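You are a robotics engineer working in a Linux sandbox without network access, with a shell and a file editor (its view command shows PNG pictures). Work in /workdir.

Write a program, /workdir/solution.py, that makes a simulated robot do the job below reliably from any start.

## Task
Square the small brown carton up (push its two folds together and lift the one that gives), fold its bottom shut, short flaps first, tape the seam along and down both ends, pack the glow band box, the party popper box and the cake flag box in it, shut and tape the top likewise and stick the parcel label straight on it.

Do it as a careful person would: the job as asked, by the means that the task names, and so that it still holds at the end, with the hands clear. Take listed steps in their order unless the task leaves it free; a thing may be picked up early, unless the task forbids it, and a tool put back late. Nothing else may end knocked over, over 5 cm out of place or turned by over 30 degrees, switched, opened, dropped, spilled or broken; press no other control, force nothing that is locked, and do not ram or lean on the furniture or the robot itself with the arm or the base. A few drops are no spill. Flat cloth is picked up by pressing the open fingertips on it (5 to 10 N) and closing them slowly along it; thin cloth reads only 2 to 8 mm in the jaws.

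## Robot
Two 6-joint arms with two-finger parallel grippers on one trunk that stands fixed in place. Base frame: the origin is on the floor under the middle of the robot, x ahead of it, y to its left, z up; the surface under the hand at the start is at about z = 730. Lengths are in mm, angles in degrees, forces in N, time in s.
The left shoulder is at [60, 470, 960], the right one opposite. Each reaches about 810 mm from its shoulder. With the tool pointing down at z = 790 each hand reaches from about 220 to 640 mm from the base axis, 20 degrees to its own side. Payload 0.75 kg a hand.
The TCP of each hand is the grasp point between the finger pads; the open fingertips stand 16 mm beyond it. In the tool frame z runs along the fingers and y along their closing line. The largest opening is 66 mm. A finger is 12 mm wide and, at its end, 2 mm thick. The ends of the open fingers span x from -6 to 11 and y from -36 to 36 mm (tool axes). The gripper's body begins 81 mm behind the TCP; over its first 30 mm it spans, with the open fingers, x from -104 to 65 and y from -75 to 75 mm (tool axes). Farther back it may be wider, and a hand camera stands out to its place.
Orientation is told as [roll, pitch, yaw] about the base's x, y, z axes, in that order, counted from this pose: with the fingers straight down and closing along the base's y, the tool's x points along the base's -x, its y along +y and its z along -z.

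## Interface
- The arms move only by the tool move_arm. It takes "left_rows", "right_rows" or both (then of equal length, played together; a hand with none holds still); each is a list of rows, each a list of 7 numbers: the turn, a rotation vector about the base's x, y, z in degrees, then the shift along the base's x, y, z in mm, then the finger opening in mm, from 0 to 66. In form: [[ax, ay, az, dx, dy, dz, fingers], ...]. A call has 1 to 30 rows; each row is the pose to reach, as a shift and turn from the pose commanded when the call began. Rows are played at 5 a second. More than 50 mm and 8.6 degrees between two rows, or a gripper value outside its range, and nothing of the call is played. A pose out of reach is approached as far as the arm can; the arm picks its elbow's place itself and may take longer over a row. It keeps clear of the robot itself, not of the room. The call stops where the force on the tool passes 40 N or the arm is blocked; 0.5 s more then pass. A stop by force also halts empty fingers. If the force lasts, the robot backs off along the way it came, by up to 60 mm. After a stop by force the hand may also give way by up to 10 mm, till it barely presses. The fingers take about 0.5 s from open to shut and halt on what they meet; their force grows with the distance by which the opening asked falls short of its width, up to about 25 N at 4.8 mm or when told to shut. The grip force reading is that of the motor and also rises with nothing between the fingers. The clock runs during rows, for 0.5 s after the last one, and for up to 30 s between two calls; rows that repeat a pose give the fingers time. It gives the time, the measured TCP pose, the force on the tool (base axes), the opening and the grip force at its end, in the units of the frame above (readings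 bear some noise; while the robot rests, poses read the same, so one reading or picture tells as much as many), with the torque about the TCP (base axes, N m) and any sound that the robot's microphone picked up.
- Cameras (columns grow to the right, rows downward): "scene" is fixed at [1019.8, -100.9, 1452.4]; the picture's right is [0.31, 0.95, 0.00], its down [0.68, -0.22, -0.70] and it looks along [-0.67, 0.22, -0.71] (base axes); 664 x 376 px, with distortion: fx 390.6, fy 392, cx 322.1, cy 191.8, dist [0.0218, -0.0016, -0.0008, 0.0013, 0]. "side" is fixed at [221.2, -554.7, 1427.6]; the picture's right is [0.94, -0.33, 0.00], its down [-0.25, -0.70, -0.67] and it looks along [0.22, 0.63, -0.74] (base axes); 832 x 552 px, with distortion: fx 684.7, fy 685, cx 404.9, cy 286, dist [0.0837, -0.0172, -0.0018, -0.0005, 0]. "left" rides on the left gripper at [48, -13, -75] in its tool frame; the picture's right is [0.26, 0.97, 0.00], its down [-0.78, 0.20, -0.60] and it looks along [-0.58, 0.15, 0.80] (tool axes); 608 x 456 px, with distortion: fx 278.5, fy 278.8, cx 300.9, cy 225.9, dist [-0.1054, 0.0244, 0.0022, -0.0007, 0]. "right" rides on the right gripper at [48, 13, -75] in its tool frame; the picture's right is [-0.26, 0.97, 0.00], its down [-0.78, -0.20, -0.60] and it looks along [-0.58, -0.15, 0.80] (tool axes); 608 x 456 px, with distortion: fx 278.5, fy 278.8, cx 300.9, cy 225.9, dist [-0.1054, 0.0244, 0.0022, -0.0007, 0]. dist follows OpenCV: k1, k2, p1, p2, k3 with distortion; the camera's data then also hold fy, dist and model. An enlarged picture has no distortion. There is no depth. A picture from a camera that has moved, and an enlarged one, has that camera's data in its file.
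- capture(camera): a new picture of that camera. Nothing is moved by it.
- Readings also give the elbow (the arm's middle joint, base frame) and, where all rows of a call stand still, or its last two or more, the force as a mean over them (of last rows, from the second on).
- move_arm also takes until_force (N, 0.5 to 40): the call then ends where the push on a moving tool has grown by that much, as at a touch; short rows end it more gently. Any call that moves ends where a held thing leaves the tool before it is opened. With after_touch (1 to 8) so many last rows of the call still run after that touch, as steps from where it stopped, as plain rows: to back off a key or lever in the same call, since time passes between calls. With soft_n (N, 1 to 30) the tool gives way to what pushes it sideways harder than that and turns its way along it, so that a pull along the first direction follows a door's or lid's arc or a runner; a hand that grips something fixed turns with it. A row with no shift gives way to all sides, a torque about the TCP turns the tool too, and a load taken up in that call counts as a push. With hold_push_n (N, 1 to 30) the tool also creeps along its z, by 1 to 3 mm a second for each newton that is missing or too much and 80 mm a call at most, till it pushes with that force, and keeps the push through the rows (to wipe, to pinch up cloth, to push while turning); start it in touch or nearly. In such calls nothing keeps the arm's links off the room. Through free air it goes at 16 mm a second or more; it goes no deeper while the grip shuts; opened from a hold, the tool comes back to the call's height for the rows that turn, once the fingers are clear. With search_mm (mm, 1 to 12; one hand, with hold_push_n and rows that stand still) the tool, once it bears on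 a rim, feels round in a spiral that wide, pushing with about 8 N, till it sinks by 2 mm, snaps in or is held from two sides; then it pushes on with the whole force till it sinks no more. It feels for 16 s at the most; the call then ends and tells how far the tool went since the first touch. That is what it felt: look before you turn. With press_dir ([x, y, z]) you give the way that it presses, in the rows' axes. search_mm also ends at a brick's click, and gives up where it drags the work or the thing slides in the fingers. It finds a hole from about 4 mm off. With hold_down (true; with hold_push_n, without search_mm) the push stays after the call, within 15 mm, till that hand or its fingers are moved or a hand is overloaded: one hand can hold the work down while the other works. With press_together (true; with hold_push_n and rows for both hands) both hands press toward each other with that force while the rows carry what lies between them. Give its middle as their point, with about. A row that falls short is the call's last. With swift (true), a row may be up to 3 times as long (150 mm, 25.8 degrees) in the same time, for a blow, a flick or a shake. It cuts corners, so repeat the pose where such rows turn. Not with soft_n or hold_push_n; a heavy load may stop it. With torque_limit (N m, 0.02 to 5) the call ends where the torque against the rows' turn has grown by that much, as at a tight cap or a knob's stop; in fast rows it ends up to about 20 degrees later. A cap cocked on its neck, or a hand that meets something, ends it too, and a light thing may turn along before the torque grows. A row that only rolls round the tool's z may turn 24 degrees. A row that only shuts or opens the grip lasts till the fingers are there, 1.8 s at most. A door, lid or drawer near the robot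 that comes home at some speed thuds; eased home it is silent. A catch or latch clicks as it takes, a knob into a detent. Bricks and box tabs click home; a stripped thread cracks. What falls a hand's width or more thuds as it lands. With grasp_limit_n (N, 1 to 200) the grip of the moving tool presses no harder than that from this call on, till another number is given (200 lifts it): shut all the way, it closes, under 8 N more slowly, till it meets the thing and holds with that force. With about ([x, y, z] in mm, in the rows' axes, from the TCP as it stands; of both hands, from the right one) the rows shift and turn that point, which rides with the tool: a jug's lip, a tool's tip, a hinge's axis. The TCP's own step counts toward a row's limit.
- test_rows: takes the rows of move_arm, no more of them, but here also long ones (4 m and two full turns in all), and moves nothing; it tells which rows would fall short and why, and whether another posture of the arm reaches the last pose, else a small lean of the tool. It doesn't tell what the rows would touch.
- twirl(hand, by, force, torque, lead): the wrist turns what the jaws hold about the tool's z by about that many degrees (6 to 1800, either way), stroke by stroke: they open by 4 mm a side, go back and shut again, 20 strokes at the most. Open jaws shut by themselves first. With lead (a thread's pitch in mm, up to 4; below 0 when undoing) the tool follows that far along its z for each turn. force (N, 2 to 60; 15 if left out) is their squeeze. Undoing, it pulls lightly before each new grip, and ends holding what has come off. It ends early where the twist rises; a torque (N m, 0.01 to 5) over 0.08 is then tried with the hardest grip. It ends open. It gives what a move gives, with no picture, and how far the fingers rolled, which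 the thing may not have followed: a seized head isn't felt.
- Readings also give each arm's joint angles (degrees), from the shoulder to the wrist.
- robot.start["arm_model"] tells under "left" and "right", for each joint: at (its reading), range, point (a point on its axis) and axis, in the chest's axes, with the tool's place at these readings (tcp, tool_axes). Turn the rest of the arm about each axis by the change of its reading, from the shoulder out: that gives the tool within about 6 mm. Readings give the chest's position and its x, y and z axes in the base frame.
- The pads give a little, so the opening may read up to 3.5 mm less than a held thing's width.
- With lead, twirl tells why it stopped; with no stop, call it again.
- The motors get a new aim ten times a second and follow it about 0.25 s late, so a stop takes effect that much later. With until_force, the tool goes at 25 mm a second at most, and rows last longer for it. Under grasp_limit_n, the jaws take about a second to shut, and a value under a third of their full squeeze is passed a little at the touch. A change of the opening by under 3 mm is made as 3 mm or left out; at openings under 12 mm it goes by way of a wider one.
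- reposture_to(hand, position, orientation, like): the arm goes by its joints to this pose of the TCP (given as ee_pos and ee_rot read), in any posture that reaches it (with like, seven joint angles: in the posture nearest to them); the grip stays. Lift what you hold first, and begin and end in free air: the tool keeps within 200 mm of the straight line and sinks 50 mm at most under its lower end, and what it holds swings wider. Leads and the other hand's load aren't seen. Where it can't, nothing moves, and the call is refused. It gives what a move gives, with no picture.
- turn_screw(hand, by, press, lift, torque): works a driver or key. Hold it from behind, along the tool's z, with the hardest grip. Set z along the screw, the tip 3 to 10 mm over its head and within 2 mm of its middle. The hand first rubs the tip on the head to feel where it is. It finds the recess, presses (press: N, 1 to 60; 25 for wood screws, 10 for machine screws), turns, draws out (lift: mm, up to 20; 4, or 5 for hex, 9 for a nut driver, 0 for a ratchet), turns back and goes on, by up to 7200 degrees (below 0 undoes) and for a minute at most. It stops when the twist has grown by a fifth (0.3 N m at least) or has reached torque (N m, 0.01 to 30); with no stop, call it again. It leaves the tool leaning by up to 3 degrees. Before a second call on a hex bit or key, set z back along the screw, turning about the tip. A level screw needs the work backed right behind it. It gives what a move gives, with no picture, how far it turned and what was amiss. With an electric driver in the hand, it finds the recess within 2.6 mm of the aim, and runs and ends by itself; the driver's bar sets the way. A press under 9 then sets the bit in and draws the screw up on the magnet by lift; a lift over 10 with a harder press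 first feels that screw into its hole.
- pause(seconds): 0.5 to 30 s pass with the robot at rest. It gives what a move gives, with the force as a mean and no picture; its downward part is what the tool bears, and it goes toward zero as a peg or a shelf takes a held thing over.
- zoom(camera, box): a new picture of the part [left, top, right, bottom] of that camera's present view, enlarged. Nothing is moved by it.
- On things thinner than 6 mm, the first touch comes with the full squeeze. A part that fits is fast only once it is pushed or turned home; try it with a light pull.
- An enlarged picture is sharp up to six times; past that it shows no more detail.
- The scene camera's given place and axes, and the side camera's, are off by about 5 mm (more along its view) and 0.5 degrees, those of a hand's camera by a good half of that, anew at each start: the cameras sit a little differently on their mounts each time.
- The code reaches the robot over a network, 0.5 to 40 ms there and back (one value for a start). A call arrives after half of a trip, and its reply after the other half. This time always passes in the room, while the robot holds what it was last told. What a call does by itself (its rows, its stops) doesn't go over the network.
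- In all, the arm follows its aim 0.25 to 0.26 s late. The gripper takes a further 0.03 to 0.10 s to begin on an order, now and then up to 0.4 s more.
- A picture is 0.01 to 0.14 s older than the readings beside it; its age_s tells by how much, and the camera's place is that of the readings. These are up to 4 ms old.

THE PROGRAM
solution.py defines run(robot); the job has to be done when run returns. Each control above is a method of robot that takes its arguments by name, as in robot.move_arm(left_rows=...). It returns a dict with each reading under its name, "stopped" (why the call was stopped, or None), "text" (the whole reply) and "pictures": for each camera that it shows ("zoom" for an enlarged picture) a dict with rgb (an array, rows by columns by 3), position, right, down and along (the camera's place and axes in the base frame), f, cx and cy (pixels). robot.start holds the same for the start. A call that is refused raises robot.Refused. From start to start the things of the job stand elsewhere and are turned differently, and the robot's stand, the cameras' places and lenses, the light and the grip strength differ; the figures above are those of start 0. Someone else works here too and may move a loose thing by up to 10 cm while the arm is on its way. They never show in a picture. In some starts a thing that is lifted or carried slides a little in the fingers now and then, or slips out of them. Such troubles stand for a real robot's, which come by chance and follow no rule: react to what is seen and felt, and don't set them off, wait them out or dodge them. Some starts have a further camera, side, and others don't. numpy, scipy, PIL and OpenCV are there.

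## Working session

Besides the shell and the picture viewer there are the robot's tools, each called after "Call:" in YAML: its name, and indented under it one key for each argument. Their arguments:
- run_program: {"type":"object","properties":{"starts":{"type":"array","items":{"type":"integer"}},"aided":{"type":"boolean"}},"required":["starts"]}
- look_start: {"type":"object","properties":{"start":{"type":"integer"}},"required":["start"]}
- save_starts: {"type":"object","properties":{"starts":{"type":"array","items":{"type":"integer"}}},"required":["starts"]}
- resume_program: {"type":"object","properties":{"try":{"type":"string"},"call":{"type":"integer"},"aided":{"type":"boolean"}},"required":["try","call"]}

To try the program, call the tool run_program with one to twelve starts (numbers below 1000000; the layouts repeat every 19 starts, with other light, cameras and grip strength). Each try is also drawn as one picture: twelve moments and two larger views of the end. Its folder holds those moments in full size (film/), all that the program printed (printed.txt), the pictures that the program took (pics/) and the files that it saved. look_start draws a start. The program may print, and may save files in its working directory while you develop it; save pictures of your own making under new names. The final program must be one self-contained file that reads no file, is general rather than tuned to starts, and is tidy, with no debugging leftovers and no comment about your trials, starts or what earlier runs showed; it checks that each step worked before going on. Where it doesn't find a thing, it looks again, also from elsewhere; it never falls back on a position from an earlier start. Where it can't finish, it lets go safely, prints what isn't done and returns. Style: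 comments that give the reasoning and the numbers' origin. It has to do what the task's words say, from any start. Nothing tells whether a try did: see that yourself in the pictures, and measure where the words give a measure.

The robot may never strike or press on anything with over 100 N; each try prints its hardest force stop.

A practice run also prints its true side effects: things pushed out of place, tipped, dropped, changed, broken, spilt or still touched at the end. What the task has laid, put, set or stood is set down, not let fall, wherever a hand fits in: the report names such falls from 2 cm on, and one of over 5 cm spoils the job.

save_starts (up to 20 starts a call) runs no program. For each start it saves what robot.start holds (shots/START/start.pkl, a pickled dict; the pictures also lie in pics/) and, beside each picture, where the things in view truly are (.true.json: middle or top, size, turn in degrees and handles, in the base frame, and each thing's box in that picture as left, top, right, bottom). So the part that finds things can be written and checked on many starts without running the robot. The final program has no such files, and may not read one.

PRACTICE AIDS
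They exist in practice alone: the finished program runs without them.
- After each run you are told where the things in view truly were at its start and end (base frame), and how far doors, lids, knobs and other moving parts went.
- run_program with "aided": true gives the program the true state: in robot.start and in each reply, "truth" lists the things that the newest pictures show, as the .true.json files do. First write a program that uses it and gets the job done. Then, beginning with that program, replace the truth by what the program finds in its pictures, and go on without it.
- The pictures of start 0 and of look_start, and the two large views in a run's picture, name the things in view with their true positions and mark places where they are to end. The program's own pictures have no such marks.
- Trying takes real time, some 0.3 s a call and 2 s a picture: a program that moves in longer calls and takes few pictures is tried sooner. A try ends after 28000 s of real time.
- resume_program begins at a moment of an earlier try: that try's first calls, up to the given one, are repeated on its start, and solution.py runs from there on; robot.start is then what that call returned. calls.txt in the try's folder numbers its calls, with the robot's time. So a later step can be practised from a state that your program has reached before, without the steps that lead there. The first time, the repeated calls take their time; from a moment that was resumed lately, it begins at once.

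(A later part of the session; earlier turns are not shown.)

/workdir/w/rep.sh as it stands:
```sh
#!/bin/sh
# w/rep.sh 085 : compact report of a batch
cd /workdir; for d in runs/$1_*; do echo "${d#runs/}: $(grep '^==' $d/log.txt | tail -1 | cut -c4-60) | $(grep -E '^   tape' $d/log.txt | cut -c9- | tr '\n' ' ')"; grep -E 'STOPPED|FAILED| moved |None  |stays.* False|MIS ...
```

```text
truly, at the end (base frame, mm): small brown carton middle [380.0, 105.0, 732.0], turned -90.0 degrees; glow band box middle [516.0, -326.0, 757.0], turned -103.0 degrees; small brown carton inside top [335.0, 105.0, 808.0], turned -90.0 degrees; party popper box middle [360.0, 335.0, 760.0], turned -90.0 degrees; cake flag box middle [275.0, 335.0, 755.0], turned -90.0 degrees; parcel label middle [475.0, 335.0, 814.0], turned -90.0 degrees; red tape gun middle [386.0, -356.0, 768.0], turned -103.0 degrees; yellow birthday t-shirt middle [350.0, 619.0, 758.0], its own corners (two of the hem, then the upper outer ends) [[287.0, 637.0, 732.0], [316.0, 550.0, 732.0], [346.0, 523.0, 731.0], [306.0, 701.0, 731.0]], the middle of its top edge [450.0, 598.0, 732.0], 20% lying open; tape gun board middle [415.0, -364.0, 734.0], turned 167.0 degrees; order board middle [400.0, 335.0, 734.0], turned -90.0 degrees; label feeder middle [501.0, 335.0, 776.0], turned -90.0 degrees; small brown carton left bottom flap middle [295.0, 140.0, 738.0], turned to 0.0 degrees (shut 90.0, open 0.0)
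truly, parts that move: small brown carton back bottom flap turns from 90 (shut) to 0 (open) degrees: 0 at the start, 0 to 0 on the way, 0 at the end; small brown carton back wall turns from 90 (shut) to 0 (open) degrees: 178 at the start, 178 to 178 on the way, 178 at the end; small brown carton front bottom flap turns from 90 (shut) to 0 (open) degrees: 0 at the start, 0 to 0 on the way, 0 at the end; small brown carton left bottom flap turns from 90 (shut) to 0 (open) degrees: 0 at the start, 0 to 0 on the way, 0 at the end; small brown carton left wall turns from 90 (shut) to 0 (open) degrees: 2 at the start, 2 to 2 on the way, 2 at the end; small brown carton back top flap turns from 90 (shut) to 0 (open) degrees: 0 at the start, 0 to 0 on the way, 0 at the end; small brown carton right top flap turns from 90 (shut) to 0 (open) degrees: -0 at the start, -0 to -0 on the way, -0 at the end; small brown carton front top flap turns from 90 (shut) to 0 (open) degrees: 0 at the start, 0 to 0 on the way, 0 at the end

start 28: the program ran to its end; ended at 128 s after 61 calls; force stops 0; side effects: none; picture: runs/085_start28/film.png
truly, at the start (base frame, mm): small brown carton middle [394.0, 90.0, 732.0], turned -87.0 degrees; glow band box middle [338.0, -221.0, 757.0], turned 3.0 degrees; small brown carton inside top [349.0, 88.0, 808.0], turned -87.0 degrees; party popper box middle [470.0, 355.0, 760.0], turned 80.0 degrees; cake flag box middle [554.0, 340.0, 755.0], turned 80.0 degrees; parcel label middle [357.0, 375.0, 814.0], turned 80.0 degrees; small brown carton back wall middle [400.0, -59.0, 741.0], turned to 178.0 degrees (shut 90.0, open 0.0); small brown carton back bottom flap middle [312.0, -63.0, 741.0], turned to 0.0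 degrees (shut 90.0, open 0.0); small brown carton front bottom flap middle [305.0, 86.0, 732.0], turned to 0.0 degrees (shut 90.0, open 0.0); small brown carton back top flap middle [489.0, -55.0, 741.0], turned to 0.0 degrees (shut 90.0, open 0.0); small brown carton left bottom flap middle [307.0, 122.0, 738.0], turned to 0.0 degrees (shut 90.0, open 0.0); small brown carton left wall middle [392.0, 126.0, 738.0], turned to 2.0 degrees (shut 90.0, open 0.0); label feeder middle [331.0, 379.0, 776.0], turned 80.0 degrees; small brown carton front top flap middle [482.0, 94.0, 732.0], turned to 0.0 degrees (shut 90.0, open 0.0); small brown carton left top flap middle [477.0, 129.0, 738.0], turned to 0.0 degrees (shut 90.0, open 0.0); order board middle [430.0, 362.0, 734.0], turned 80.0 degrees
truly, at the end (base frame, mm): small brown carton middle [394.0, 90.0, 732.0], turned -87.0 degrees; glow band box middle [338.0, -221.0, 757.0], turned 3.0 degrees; small brown carton inside top [349.0, 88.0, 808.0], turned -87.0 degrees; party popper box middle [470.0, 355.0, 760.0], turned 80.0 degrees; cake flag box middle [554.0, 340.0, 755.0], turned 80.0 degrees; parcel label middle [357.0, 375.0, 814.0], turned 80.0 degrees; label feeder middle [331.0, 379.0, 776.0], turned 80.0 degrees; yellow birthday t-shirt middle [350.0, 619.0, 758.0], its own corners (two of the hem, then the upper outer ends) [[287.0, 637.0, 732.0], [316.0, 550.0, 732.0], [346.0, 523.0, 731.0], [306.0, 701.0, 731.0]], the middle of its top edge [450.0, 598.0, 732.0], 20% lying open; red tape gun middle [404.0, -337.0, 768.0], turned 3.0 degrees; order board middle [430.0, 362.0, 734.0], turned 80.0 degrees; tape gun board middle [403.0, -308.0, 734.0], turned -87.0 degrees
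truly, parts that move: small brown carton back wall turns from 90 (shut) to 0 (open) degrees: 178 at the start, 178 to 178 on the way, 178 at the end; small brown carton back bottom flap turns from 90 (shut) to 0 (open) degrees: 0 at the start, 0 to 0 on the way, 0 at the end; small brown carton front bottom flap turns from 90 (shut) to 0 (open) degrees: 0 at the start, 0 to 0 on the way, 0 at the end; small brown carton back top flap turns from 90 (shut) to 0 (open) degrees: 0 at the start, 0 to 0 on the way, 0 at the end; small brown carton left bottom flap turns from 90 (shut) to 0 (open) degrees: 0 at the start, 0 to 0 on the way, 0 at the end; small brown carton left wall turns from 90 (shut) to 0 (open) degrees: 2 at the start, 2 to 2 on the way, 2 at the end; small brown carton front top flap turns from 90 (shut) to 0 (open) degrees: 0 at the start, 0 to 0 on the way, 0 at the end; small brown carton left top flap turns from 90 (shut) to 0 (open) degrees: 0 at the start, 0 to 0 on the way, 0 at the end

start 29: the program ran to its end; ended at 792 s after 367 calls; force stops 0; side effects: none; picture: runs/085_start29/film.png
truly, at the start (base frame, mm): small brown carton middle [347.0, 59.0, 732.0], turned -102.0 degrees; glow band box middle [312.0, -261.0, 757.0], turned -11.0 degrees; small brown carton inside top [303.0, 68.0, 808.0], turned -102.0 degrees; party popper box middle [320.0, 323.0, 760.0], turned -86.0 degrees; cake flag box middle [236.0, 317.0, 755.0], turned -86.0 degrees; parcel label middle [435.0, 331.0, 814.0], turned -86.0 degrees; small brown carton back wall middle [317.0, -88.0, 741.0], turned to 178.0 degrees (shut 90.0, open 0.0); small brown carton back top flap middle [404.0, -106.0, 741.0], turned to 0.0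 degrees (shut 90.0, open 0.0); small brown carton left wall middle [354.0, 94.0, 738.0], turned to 2.0 degrees (shut 90.0, open 0.0); small brown carton front top flap middle [434.0, 41.0, 732.0], turned to 0.0 degrees (shut 90.0, open 0.0); small brown carton left top flap middle [437.0, 77.0, 738.0], turned to 0.0 degrees (shut 90.0, open 0.0); small brown carton back bottom flap middle [230.0, -70.0, 741.0], turned to 0.0 degrees (shut 90.0, open 0.0); small brown carton front bottom flap middle [260.0, 77.0, 732.0], turned to 0.0 degrees (shut 90.0, open 0.0); small brown carton left bottom flap middle [271.0, 111.0, 738.0], turned to 0.0 degrees (shut 90.0, open 0.0); label feeder middle [461.0, 332.0, 776.0], turned -86.0 degrees; order board middle [360.0, 326.0, 734.0], turned -86.0 degrees
truly, at the end (base frame, mm): small brown carton middle [284.0, 8.0, 782.0], turned 83.0 degrees; glow band box middle [399.0, -2.0, 755.0], turned 85.0 degrees; small brown carton inside top [360.0, -2.0, 738.0], turned 83.0 degrees; party popper box middle [343.0, 56.0, 758.0], turned -96.0 degrees; cake flag box middle [236.0, 317.0, 755.0], turned -86.0 degrees; parcel label middle [435.0, 331.0, 814.0], turned -86.0 degrees; small brown carton left top flap middle [347.0, -111.0, 867.0], turned to 0.5 degrees (shut 90.0, open 0.0); small brown carton back top flap middle [443.0, -8.0, 871.0], turned to -8.3 degrees (shut 90.0, open 0.0); small brown carton front top flap middle [279.0, 8.0, 871.0], turned to -8.4 degrees (shut 90.0, open 0.0); label feeder middle [461.0, 332.0, 776.0], turned -86.0 degrees; small brown carton left wall middle [347.0, -111.0, 782.0], turned to 88.1 degrees (shut 90.0, open 0.0); order board middle [360.0, 326.0, 734.0], turned -86.0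 degrees; yellow birthday t-shirt middle [300.0, 569.0, 758.0], its own corners (two of the hem, then the upper outer ends) [[237.0, 587.0, 732.0], [266.0, 500.0, 732.0], [296.0, 473.0, 731.0], [256.0, 651.0, 731.0]], the middle of its top edge [400.0, 548.0, 732.0], 20% lying open; small brown carton back wall middle [437.0, -7.0, 782.0], turned to 91.9 degrees (shut 90.0, open 0.0); small brown carton right top flap middle [375.0, 111.0, 867.0], turned to -0.1 degrees (shut 90.0, open 0.0); small brown carton left bottom flap middle [350.0, -73.0, 736.0], turned to 89.9 degrees (shut 90.0, open 0.0)
truly, parts that move: small brown carton back wall turns from 90 (shut) to 0 (open) degrees: 178 at the start, 45 to 178 on the way, 91.9 at the end; small brown carton back top flap turns from 90 (shut) to 0 (open) degrees: 0 at the start, -23.2 to 12.5 on the way, -8.3 at the end; small brown carton left wall turns from 90 (shut) to 0 (open) degrees: 2 at the start, 2 to 135 on the way, 88.1 at the end; small brown carton front top flap turns from 90 (shut) to 0 (open) degrees: 0 at the start, -23.4 to 1.3 on the way, -8.4 at the end; small brown carton left top flap turns from 90 (shut) to 0 (open) degrees: 0 at the start, 0 to 2.3 on the way, 0.5 at the end; small brown carton back bottom flap turns from 90 (shut) to 0 (open) degrees: 0 at the start, 0 to 90.3 on the way, 90.2 at the end; small brown carton front bottom flap turns from 90 (shut) to 0 (open) degrees: 0 at the start, 0 to 90.3 on the way, 90.2 at the end; small brown carton left bottom flap turns from 90 (shut) to 0 (open) degrees: 0 at the start, 0 to 126.8 on the way, 89.9 at the end

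start 32: the program ran to its end; ended at 127 s after 61 calls; force stops 0; side effects: none; picture: runs/085_start32/film.png
truly, at the start (base frame, mm): small brown carton middle [369.0, 97.0, 732.0], turned -74.0 degrees; glow band box middle [378.0, -231.0, 757.0], turned -1.0 degrees; small brown carton inside top [326.0, 85.0, 808.0], turned -74.0 degrees; party popper box middle [416.0, 338.0, 760.0], turned -82.0 degrees; cake flag box middle [331.0, 326.0, 755.0], turned -82.0 degrees; parcel label middle [529.0, 354.0, 814.0], turned -82.0 degrees; small brown carton back bottom flap middle [324.0, -72.0, 741.0], turned to 0.0 degrees (shut 90.0, open 0.0); small brown carton front bottom flap middle [284.0, 73.0, 732.0], turned to 0.0 degrees (shut 90.0, open 0.0); small brown carton left bottom flap middle [278.0, 108.0, 738.0], turned to 0.0 degrees (shut 90.0, open 0.0); small brown carton right bottom flap middle [338.0, -104.0, 734.0], turned to -0.0 degrees (shut 90.0, open 0.0); small brown carton back wall middle [410.0, -47.0, 741.0], turned to 178.0 degrees (shut 90.0, open 0.0); small brown carton left wall middle [359.0, 131.0, 738.0], turned to 2.0 degrees (shut 90.0, open 0.0); small brown carton right wall middle [419.0, -81.0, 734.0], turned to 2.0 degrees (shut 90.0, open 0.0); small brown carton back top flap middle [495.0, -23.0, 741.0], turned to 0.0 degrees (shut 90.0, open 0.0); small brown carton front top flap middle [455.0, 121.0, 732.0], turned to 0.0 degrees (shut 90.0, open 0.0); small brown carton left top flap middle [441.0, 154.0, 738.0], turned to 0.0 degrees (shut 90.0, open 0.0)
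truly, at the end (base frame, mm): small brown carton middle [369.0, 97.0, 732.0], turned -74.0 degrees; glow band box middle [378.0, -231.0, 757.0], turned -1.0 degrees; small brown carton inside top [326.0, 85.0, 808.0], turned -74.0 degrees; party popper box middle [416.0, 338.0, 760.0], turned -82.0 degrees; cake flag box middle [331.0, 326.0, 755.0], turned -82.0 degrees; parcel label middle [529.0, 354.0, 814.0], turned -82.0 degrees; yellow birthday t-shirt middle [400.0, 619.0, 758.0], its own corners (two of the hem, then the upper outer ends) [[337.0, 637.0, 732.0], [366.0, 550.0, 732.0], [396.0, 523.0, 731.0], [356.0, 701.0, 731.0]], the middle of its top edge [500.0, 598.0, 732.0], 20% lying open; red tape gun middle [435.0, -352.0, 768.0], turned -1.0 degrees; tape gun board middle [437.0, -322.0, 734.0], turned -91.0 degrees; order board middle [455.0, 343.0, 734.0], turned -82.0 degrees; label feeder middle [555.0, 357.0, 776.0], turned -82.0 degrees
truly, parts that move: small brown carton back bottom flap turns from 90 (shut) to 0 (open) degrees: 0 at the start, 0 to 0 on the way, 0 at the end; small brown carton front bottom flap turns from 90 (shut) to 0 (open) degrees: 0 at the start, 0 to 0 on the way, 0 at the end; small brown carton left bottom flap turns from 90 (shut) to 0 (open) degrees: 0 at the start, 0 to 0 on the way, 0 at the end; small brown carton right bottom flap turns from 90 (shut) to 0 (open) degrees: -0 at the start, -0 to -0 on the way, -0 at the end; small brown carton back wall turns from 90 (shut) to 0 (open) degrees: 178 at the start, 178 to 178 on the way, 178 at the end; small brown carton left wall turns from 90 (shut) to 0 (open) degrees: 2 at the start, 2 to 2 on the way, 2 at the end; small brown carton right wall turns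 from 90 (shut) to 0 (open) degrees: 2 at the start, 2 to 2 on the way, 2 at the end; small brown carton back top flap turns from 90 (shut) to 0 (open) degrees: 0 at the start, 0 to 0 on the way, 0 at the end

start 35: the program ran to its end; ended at 1314 s after 579 calls; force stops 0; side effects: none; picture: runs/085_start35/film.png
truly, at the start (base frame, mm): small brown carton middle [379.0, 49.0, 732.0], turned -92.0 degrees; glow band box middle [347.0, -260.0, 757.0], turned -5.0 degrees; small brown carton inside top [334.0, 50.0, 808.0], turned -92.0 degrees; party popper box middle [469.0, 315.0, 760.0], turned 84.0 degrees; cake flag box middle [553.0, 306.0, 755.0], turned 84.0 degrees; parcel label middle [354.0, 327.0, 814.0], turned 84.0 degrees; label feeder middle [329.0, 329.0, 776.0], turned 84.0 degrees; order board middle [429.0, 319.0, 734.0], turned 84.0 degrees; small brown carton left wall middle [380.0, 84.0, 738.0], turned to 2.0 degrees (shut 90.0, open 0.0); small brown carton back bottom flap middle [286.0, -98.0, 741.0], turned to 0.0 degrees (shut 90.0, open 0.0); small brown carton left bottom flap middle [295.0, 86.0, 738.0], turned to 0.0 degrees (shut 90.0, open 0.0); small brown carton front bottom flap middle [290.0, 51.0, 732.0], turned to 0.0 degrees (shut 90.0, open 0.0); small brown carton left top flap middle [465.0, 81.0, 738.0], turned to 0.0 degrees (shut 90.0, open 0.0); small brown carton back wall middle [374.0, -101.0, 741.0], turned to 178.0 degrees (shut 90.0, open 0.0); small brown carton right bottom flap middle [288.0, -134.0, 734.0], turned to -0.0 degrees (shut 90.0, open 0.0); small brown carton right wall middle [373.0, -136.0, 734.0], turned to 2.0 degrees (shut 90.0, open 0.0)
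truly, at the end (base frame, mm): small brown carton middle [484.0, -13.0, 782.0], turned -111.0 degrees; glow band box middle [367.0, 26.0, 755.0], turned -117.0 degrees; small brown carton inside top [412.0, 15.0, 738.0], turned -111.0 degrees; party popper box middle [416.0, -44.0, 758.0], turned -110.0 degrees; cake flag box middle [453.0, 62.0, 753.0], turned -111.0 degrees; parcel label middle [377.0, 22.0, 835.0], turned 160.0 degrees; small brown carton right top flap middle [383.0, -56.0, 829.0], turned to 89.9 degrees (shut 90.0, open 0.0); small brown carton left top flap middle [439.0, 80.0, 829.0], turned to 89.9 degrees (shut 90.0, open 0.0); small brown carton back top flap middle [374.0, 23.0, 833.0], turned to 90.2 degrees (shut 90.0, open 0.0); small brown carton front top flap middle [448.0, 1.0, 833.0], turned to 90.2 degrees (shut 90.0, open 0.0); small brown carton right wall middle [371.0, -92.0, 782.0], turned to 87.4 degrees (shut 90.0, open 0.0); small brown carton left wall middle [451.0, 116.0, 782.0], turned to 87.4 degrees (shut 90.0, open 0.0); small brown carton back wall middle [338.0, 37.0, 782.0], turned to 92.6 degrees (shut 90.0, open 0.0); label feeder middle [329.0, 329.0, 776.0], turned 84.0 degrees; small brown carton right bottom flap middle [383.0, -56.0, 735.0], turned to 89.7 degrees (shut 90.0, open 0.0); small brown carton left bottom flap middle [439.0, 80.0, 735.0], turned to 89.7 degrees (shut 90.0, open 0.0)
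truly, parts that move: small brown carton left wall turns from 90 (shut) to 0 (open) degrees: 2 at the start, 2 to 135 on the way, 87.4 at the end; small brown carton back bottom flap turns from 90 (shut) to 0 (open) degrees: 0 at the start, 0 to 90.3 on the way, 90 at the end; small brown carton left bottom flap turns from 90 (shut) to 0 (open) degrees: 0 at the start, 0 to 124 on the way, 89.7 at the end; small brown carton front bottom flap turns from 90 (shut) to 0 (open) degrees: 0 at the start, 0 to 90.3 on the way, 90 at the end; small brown carton left top flap turns from 90 (shut) to 0 (open) degrees: 0 at the start, 0 to 116.6 on the way, 89.9 at the end; small brown carton back wall turns from 90 (shut) to 0 (open) degrees: 178 at the start, 45 to 178 on the way, 92.6 at the end; small brown carton right bottom flap turns from 90 (shut) to 0 (open) degrees: -0 at the start, -0 to 121.4 on the way, 89.7 at the end; small brown carton right wall turns from 90 (shut) to 0 (open) degrees: 2 at the start, 2 to 135 on the way, 87.4 at the end
```

```bash
cd /workdir; w/rep.sh 085
```

```text
085_start19: done at call 566, 2247s | ......######### ############### #.....######### ############### 
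085_start20: 12 packing the cake flag box at call 335, 1511s | ......######### ############### 
    #338 cake flag box v75 None  | true [336,351,755] yaw -88.0 
    #341 cake flag box v76 None  | true [336,351,755] yaw -88.0 
    #344 cake flag box v77 None  | true [336,351,755] yaw -88.0 
    FAILED #344 Trouble('the cake flag box is not to be seen') ['<lambda>:1387', 'pack:1775', 'see:1249']
085_start21: done at call 560, 2217s | ......######### ############### #.....######### ############### 
085_start22: 1 squaring the carton at call 45, 194s | 
085_start23: 1 squaring the carton at call 45, 184s | 
085_start24: 7 taping the rest of the bottom at call 222, 1259s | ......######### #########...... ############... ############... ############... 
    FAILED #447 Trouble('the tape does not stick') ['tape_half:1708']
085_start25: 18 sticking the label on at call 522, 2130s | ......######### ############### #.....######### ############### 
    FAILED #546 Trouble('the robot refused a move: it found no way there; nothing moved') ['label:1890', 'approach:591', 'travel:555', 'jump:239', 'call:186']
085_start27: 0 looking round at call 0, 0s | 
       glow b:[-1,-6] party :[6,-3] cake f:[6,-3] tape g:[-1,-3] label :[5,-5] order :[6,-4] tape g:MISSING carton:[2,-4]
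       glow b:[-1,-6] party :[6,-4] cake f:[6,-3] tape g:[-1,-3] label :[5,-5] order :[6,-5] tape g:MISSING carton:[2,-4]
       glow b:[-1,-6] party :[6,-4] cake f:[6,-3] tape g:[-1,-3] label :[5,-5] order :[6,-5] tape g:MISSING carton:[2,-4]
       glow b:[-1,-6] party :[6,-4] cake f:[6,-3] tape g:[-1,-3] label :[6,-5] order :[6,-5] tape g:MISSING carton:[2,-4]
       glow b:[-1,-6] party :[6,-4] cake f:[6,-3] tape g:[-1,-3] label :[6,-5] order :[6,-5] tape g:MISSING carton:[2,-4]
    FAILED #61 Trouble('not found: tape gun board') ['calibrate:1196']
085_start28: 0 looking round at call 0, 0s | 
       glow b:[-3,-3] party :MISSING cake f:MISSING tape g:[-4,-7] label :[7,-2] order :[7,-4] tape g:[-2,-4] carton:[-0,0]
       glow b:[-3,-3] party :[4,-8] cake f:MISSING tape g:[-4,-7] label :[5,-2] order :[6,-4] tape g:[0,-1] carton:[-0,0]
       glow b:[-3,-3] party :[4,-8] cake f:MISSING tape g:[-4,-7] label :[6,-4] order :[6,-4] tape g:[0,-1] carton:[-0,0]
       glow b:[-3,-2] party :[4,-8] cake f:MISSING tape g:[-4,-7] label :[6,-4] order :[7,-4] tape g:[1,-3] carton:[-0,0]
       glow b:[-3,-2] party :[4,-8] cake f:MISSING tape g:[-4,-7] label :[5,-6] order :[7,-4] tape g:[1,-3] carton:[-0,0]
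    FAILED #61 Trouble('not found: cake flag box') ['calibrate:1196']
085_start29: 12 packing the cake flag box at call 345, 1547s | ......######### ############### 
    #361 cake flag box v81 None  | true [236,317,755] yaw -86.0 
    #364 cake flag box v82 None  | true [236,317,755] yaw -86.0 
    #367 cake flag box v83 None  | true [236,317,755] yaw -86.0 
    FAILED #367 Trouble('the cake flag box is not to be seen') ['<lambda>:1387', 'pack:1775', 'see:1249']
085_start32: 0 looking round at call 0, 0s | 
       glow b:[-3,-1] party :[-1,1] cake f:MISSING tape g:[-4,-1] label :[-1,1] order :[1,1] tape g:MISSING carton:[-2,-0]
       glow b:[-3,-1] party :[-1,1] cake f:MISSING tape g:[-4,-2] label :[-1,1] order :[1,1] tape g:MISSING carton:[-2,-0]
       glow b:[-2,-1] party :[-1,1] cake f:MISSING tape g:[-4,-2] label :[-1,1] order :[1,1] tape g:MISSING carton:[-2,-0]
       glow b:[-3,-1] party :[-1,1] cake f:MISSING tape g:[-4,-1] label :[-2,1] order :[1,1] tape g:MISSING carton:[-2,-0]
       glow b:[-3,-1] party :[-1,1] cake f:[-0,1] tape g:[-4,-1] label :[-2,1] order :[1,1] tape g:MISSING carton:[-2,-0]
    FAILED #61 Trouble('not found: tape gun board') ['calibrate:1196']
085_start35: done at call 579, 2346s | ......######### ############### ......######### ############### 
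```

```bash
cd /workdir; wc -l w/*.py solution.py; ls | head -40; ls tries 2>/dev/null | tail -15
```

```text
    11 w/an1.py
    32 w/an2.py
    18 w/an3.py
    18 w/an4.py
     9 w/an5.py
    19 w/an6.py
    14 w/an7.py
   102 w/base.py
    93 w/bot.py
    16 w/col.py
   327 w/core.py
    35 w/design.py
    54 w/dev.py
   160 w/dev2.py
    45 w/dry.py
    55 w/dry2.py
    15 w/e1.py
    20 w/e10.py
    26 w/e11.py
    16 w/e12.py
    19 w/e13.py
    10 w/e14.py
    11 w/e15.py
     5 w/e16.py
    18 w/e17.py
     7 w/e18.py
    20 w/e19.py
    31 w/e2.py
    11 w/e20.py
    13 w/e21.py
    11 w/e22.py
    13 w/e23.py
    18 w/e24.py
    17 w/e25.py
    16 w/e26.py
    17 w/e27.py
     6 w/e28.py
    17 w/e29.py
    15 w/e3.py
    12 w/e30.py
     7 w/e31.py
    14 w/e32.py
    16 w/e33.py
     6 w/e34.py
    17 w/e35.py
     4 w/e36.py
     9 w/e37.py
     6 w/e38.py
     7 w/e39.py
    14 w/e4.py
    11 w/e40.py
    11 w/e41.py
     8 w/e42.py
    12 w/e43.py
    14 w/e44.py
    10 w/e5.py
    18 w/e6.py
    17 w/e7.py
    15 w/e8.py
    14 w/e9.py
     4 w/ed.py
   190 w/eye.py
   364 w/find.py
    36 w/fl.py
    32 w/gl.py
    13 w/gunlib.py
   765 w/job.py
    21 w/lay.py
    14 w/mont.py
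    10 w/ortho.py
    20 w/pk.py
    26 w/rl.py
   264 w/room.py
    73 w/sfm.py
    33 w/sh.py
    14 w/t1.py
     8 w/t10.py
    19 w/t11.py
    12 w/t12.py
    23 w/t2.py
    10 w/t3.py
     7 w/t4.py
     9 w/t5.py
    19 w/t6.py
    12 w/t7.py
    22 w/t8.py
    10 w/t9.py
    42 w/tp.py
    33 w/vz.py
    11 w/x1.py
  2071 solution.py
  5789 total
old
pics
runs
shots
solution.py
start0
w
```

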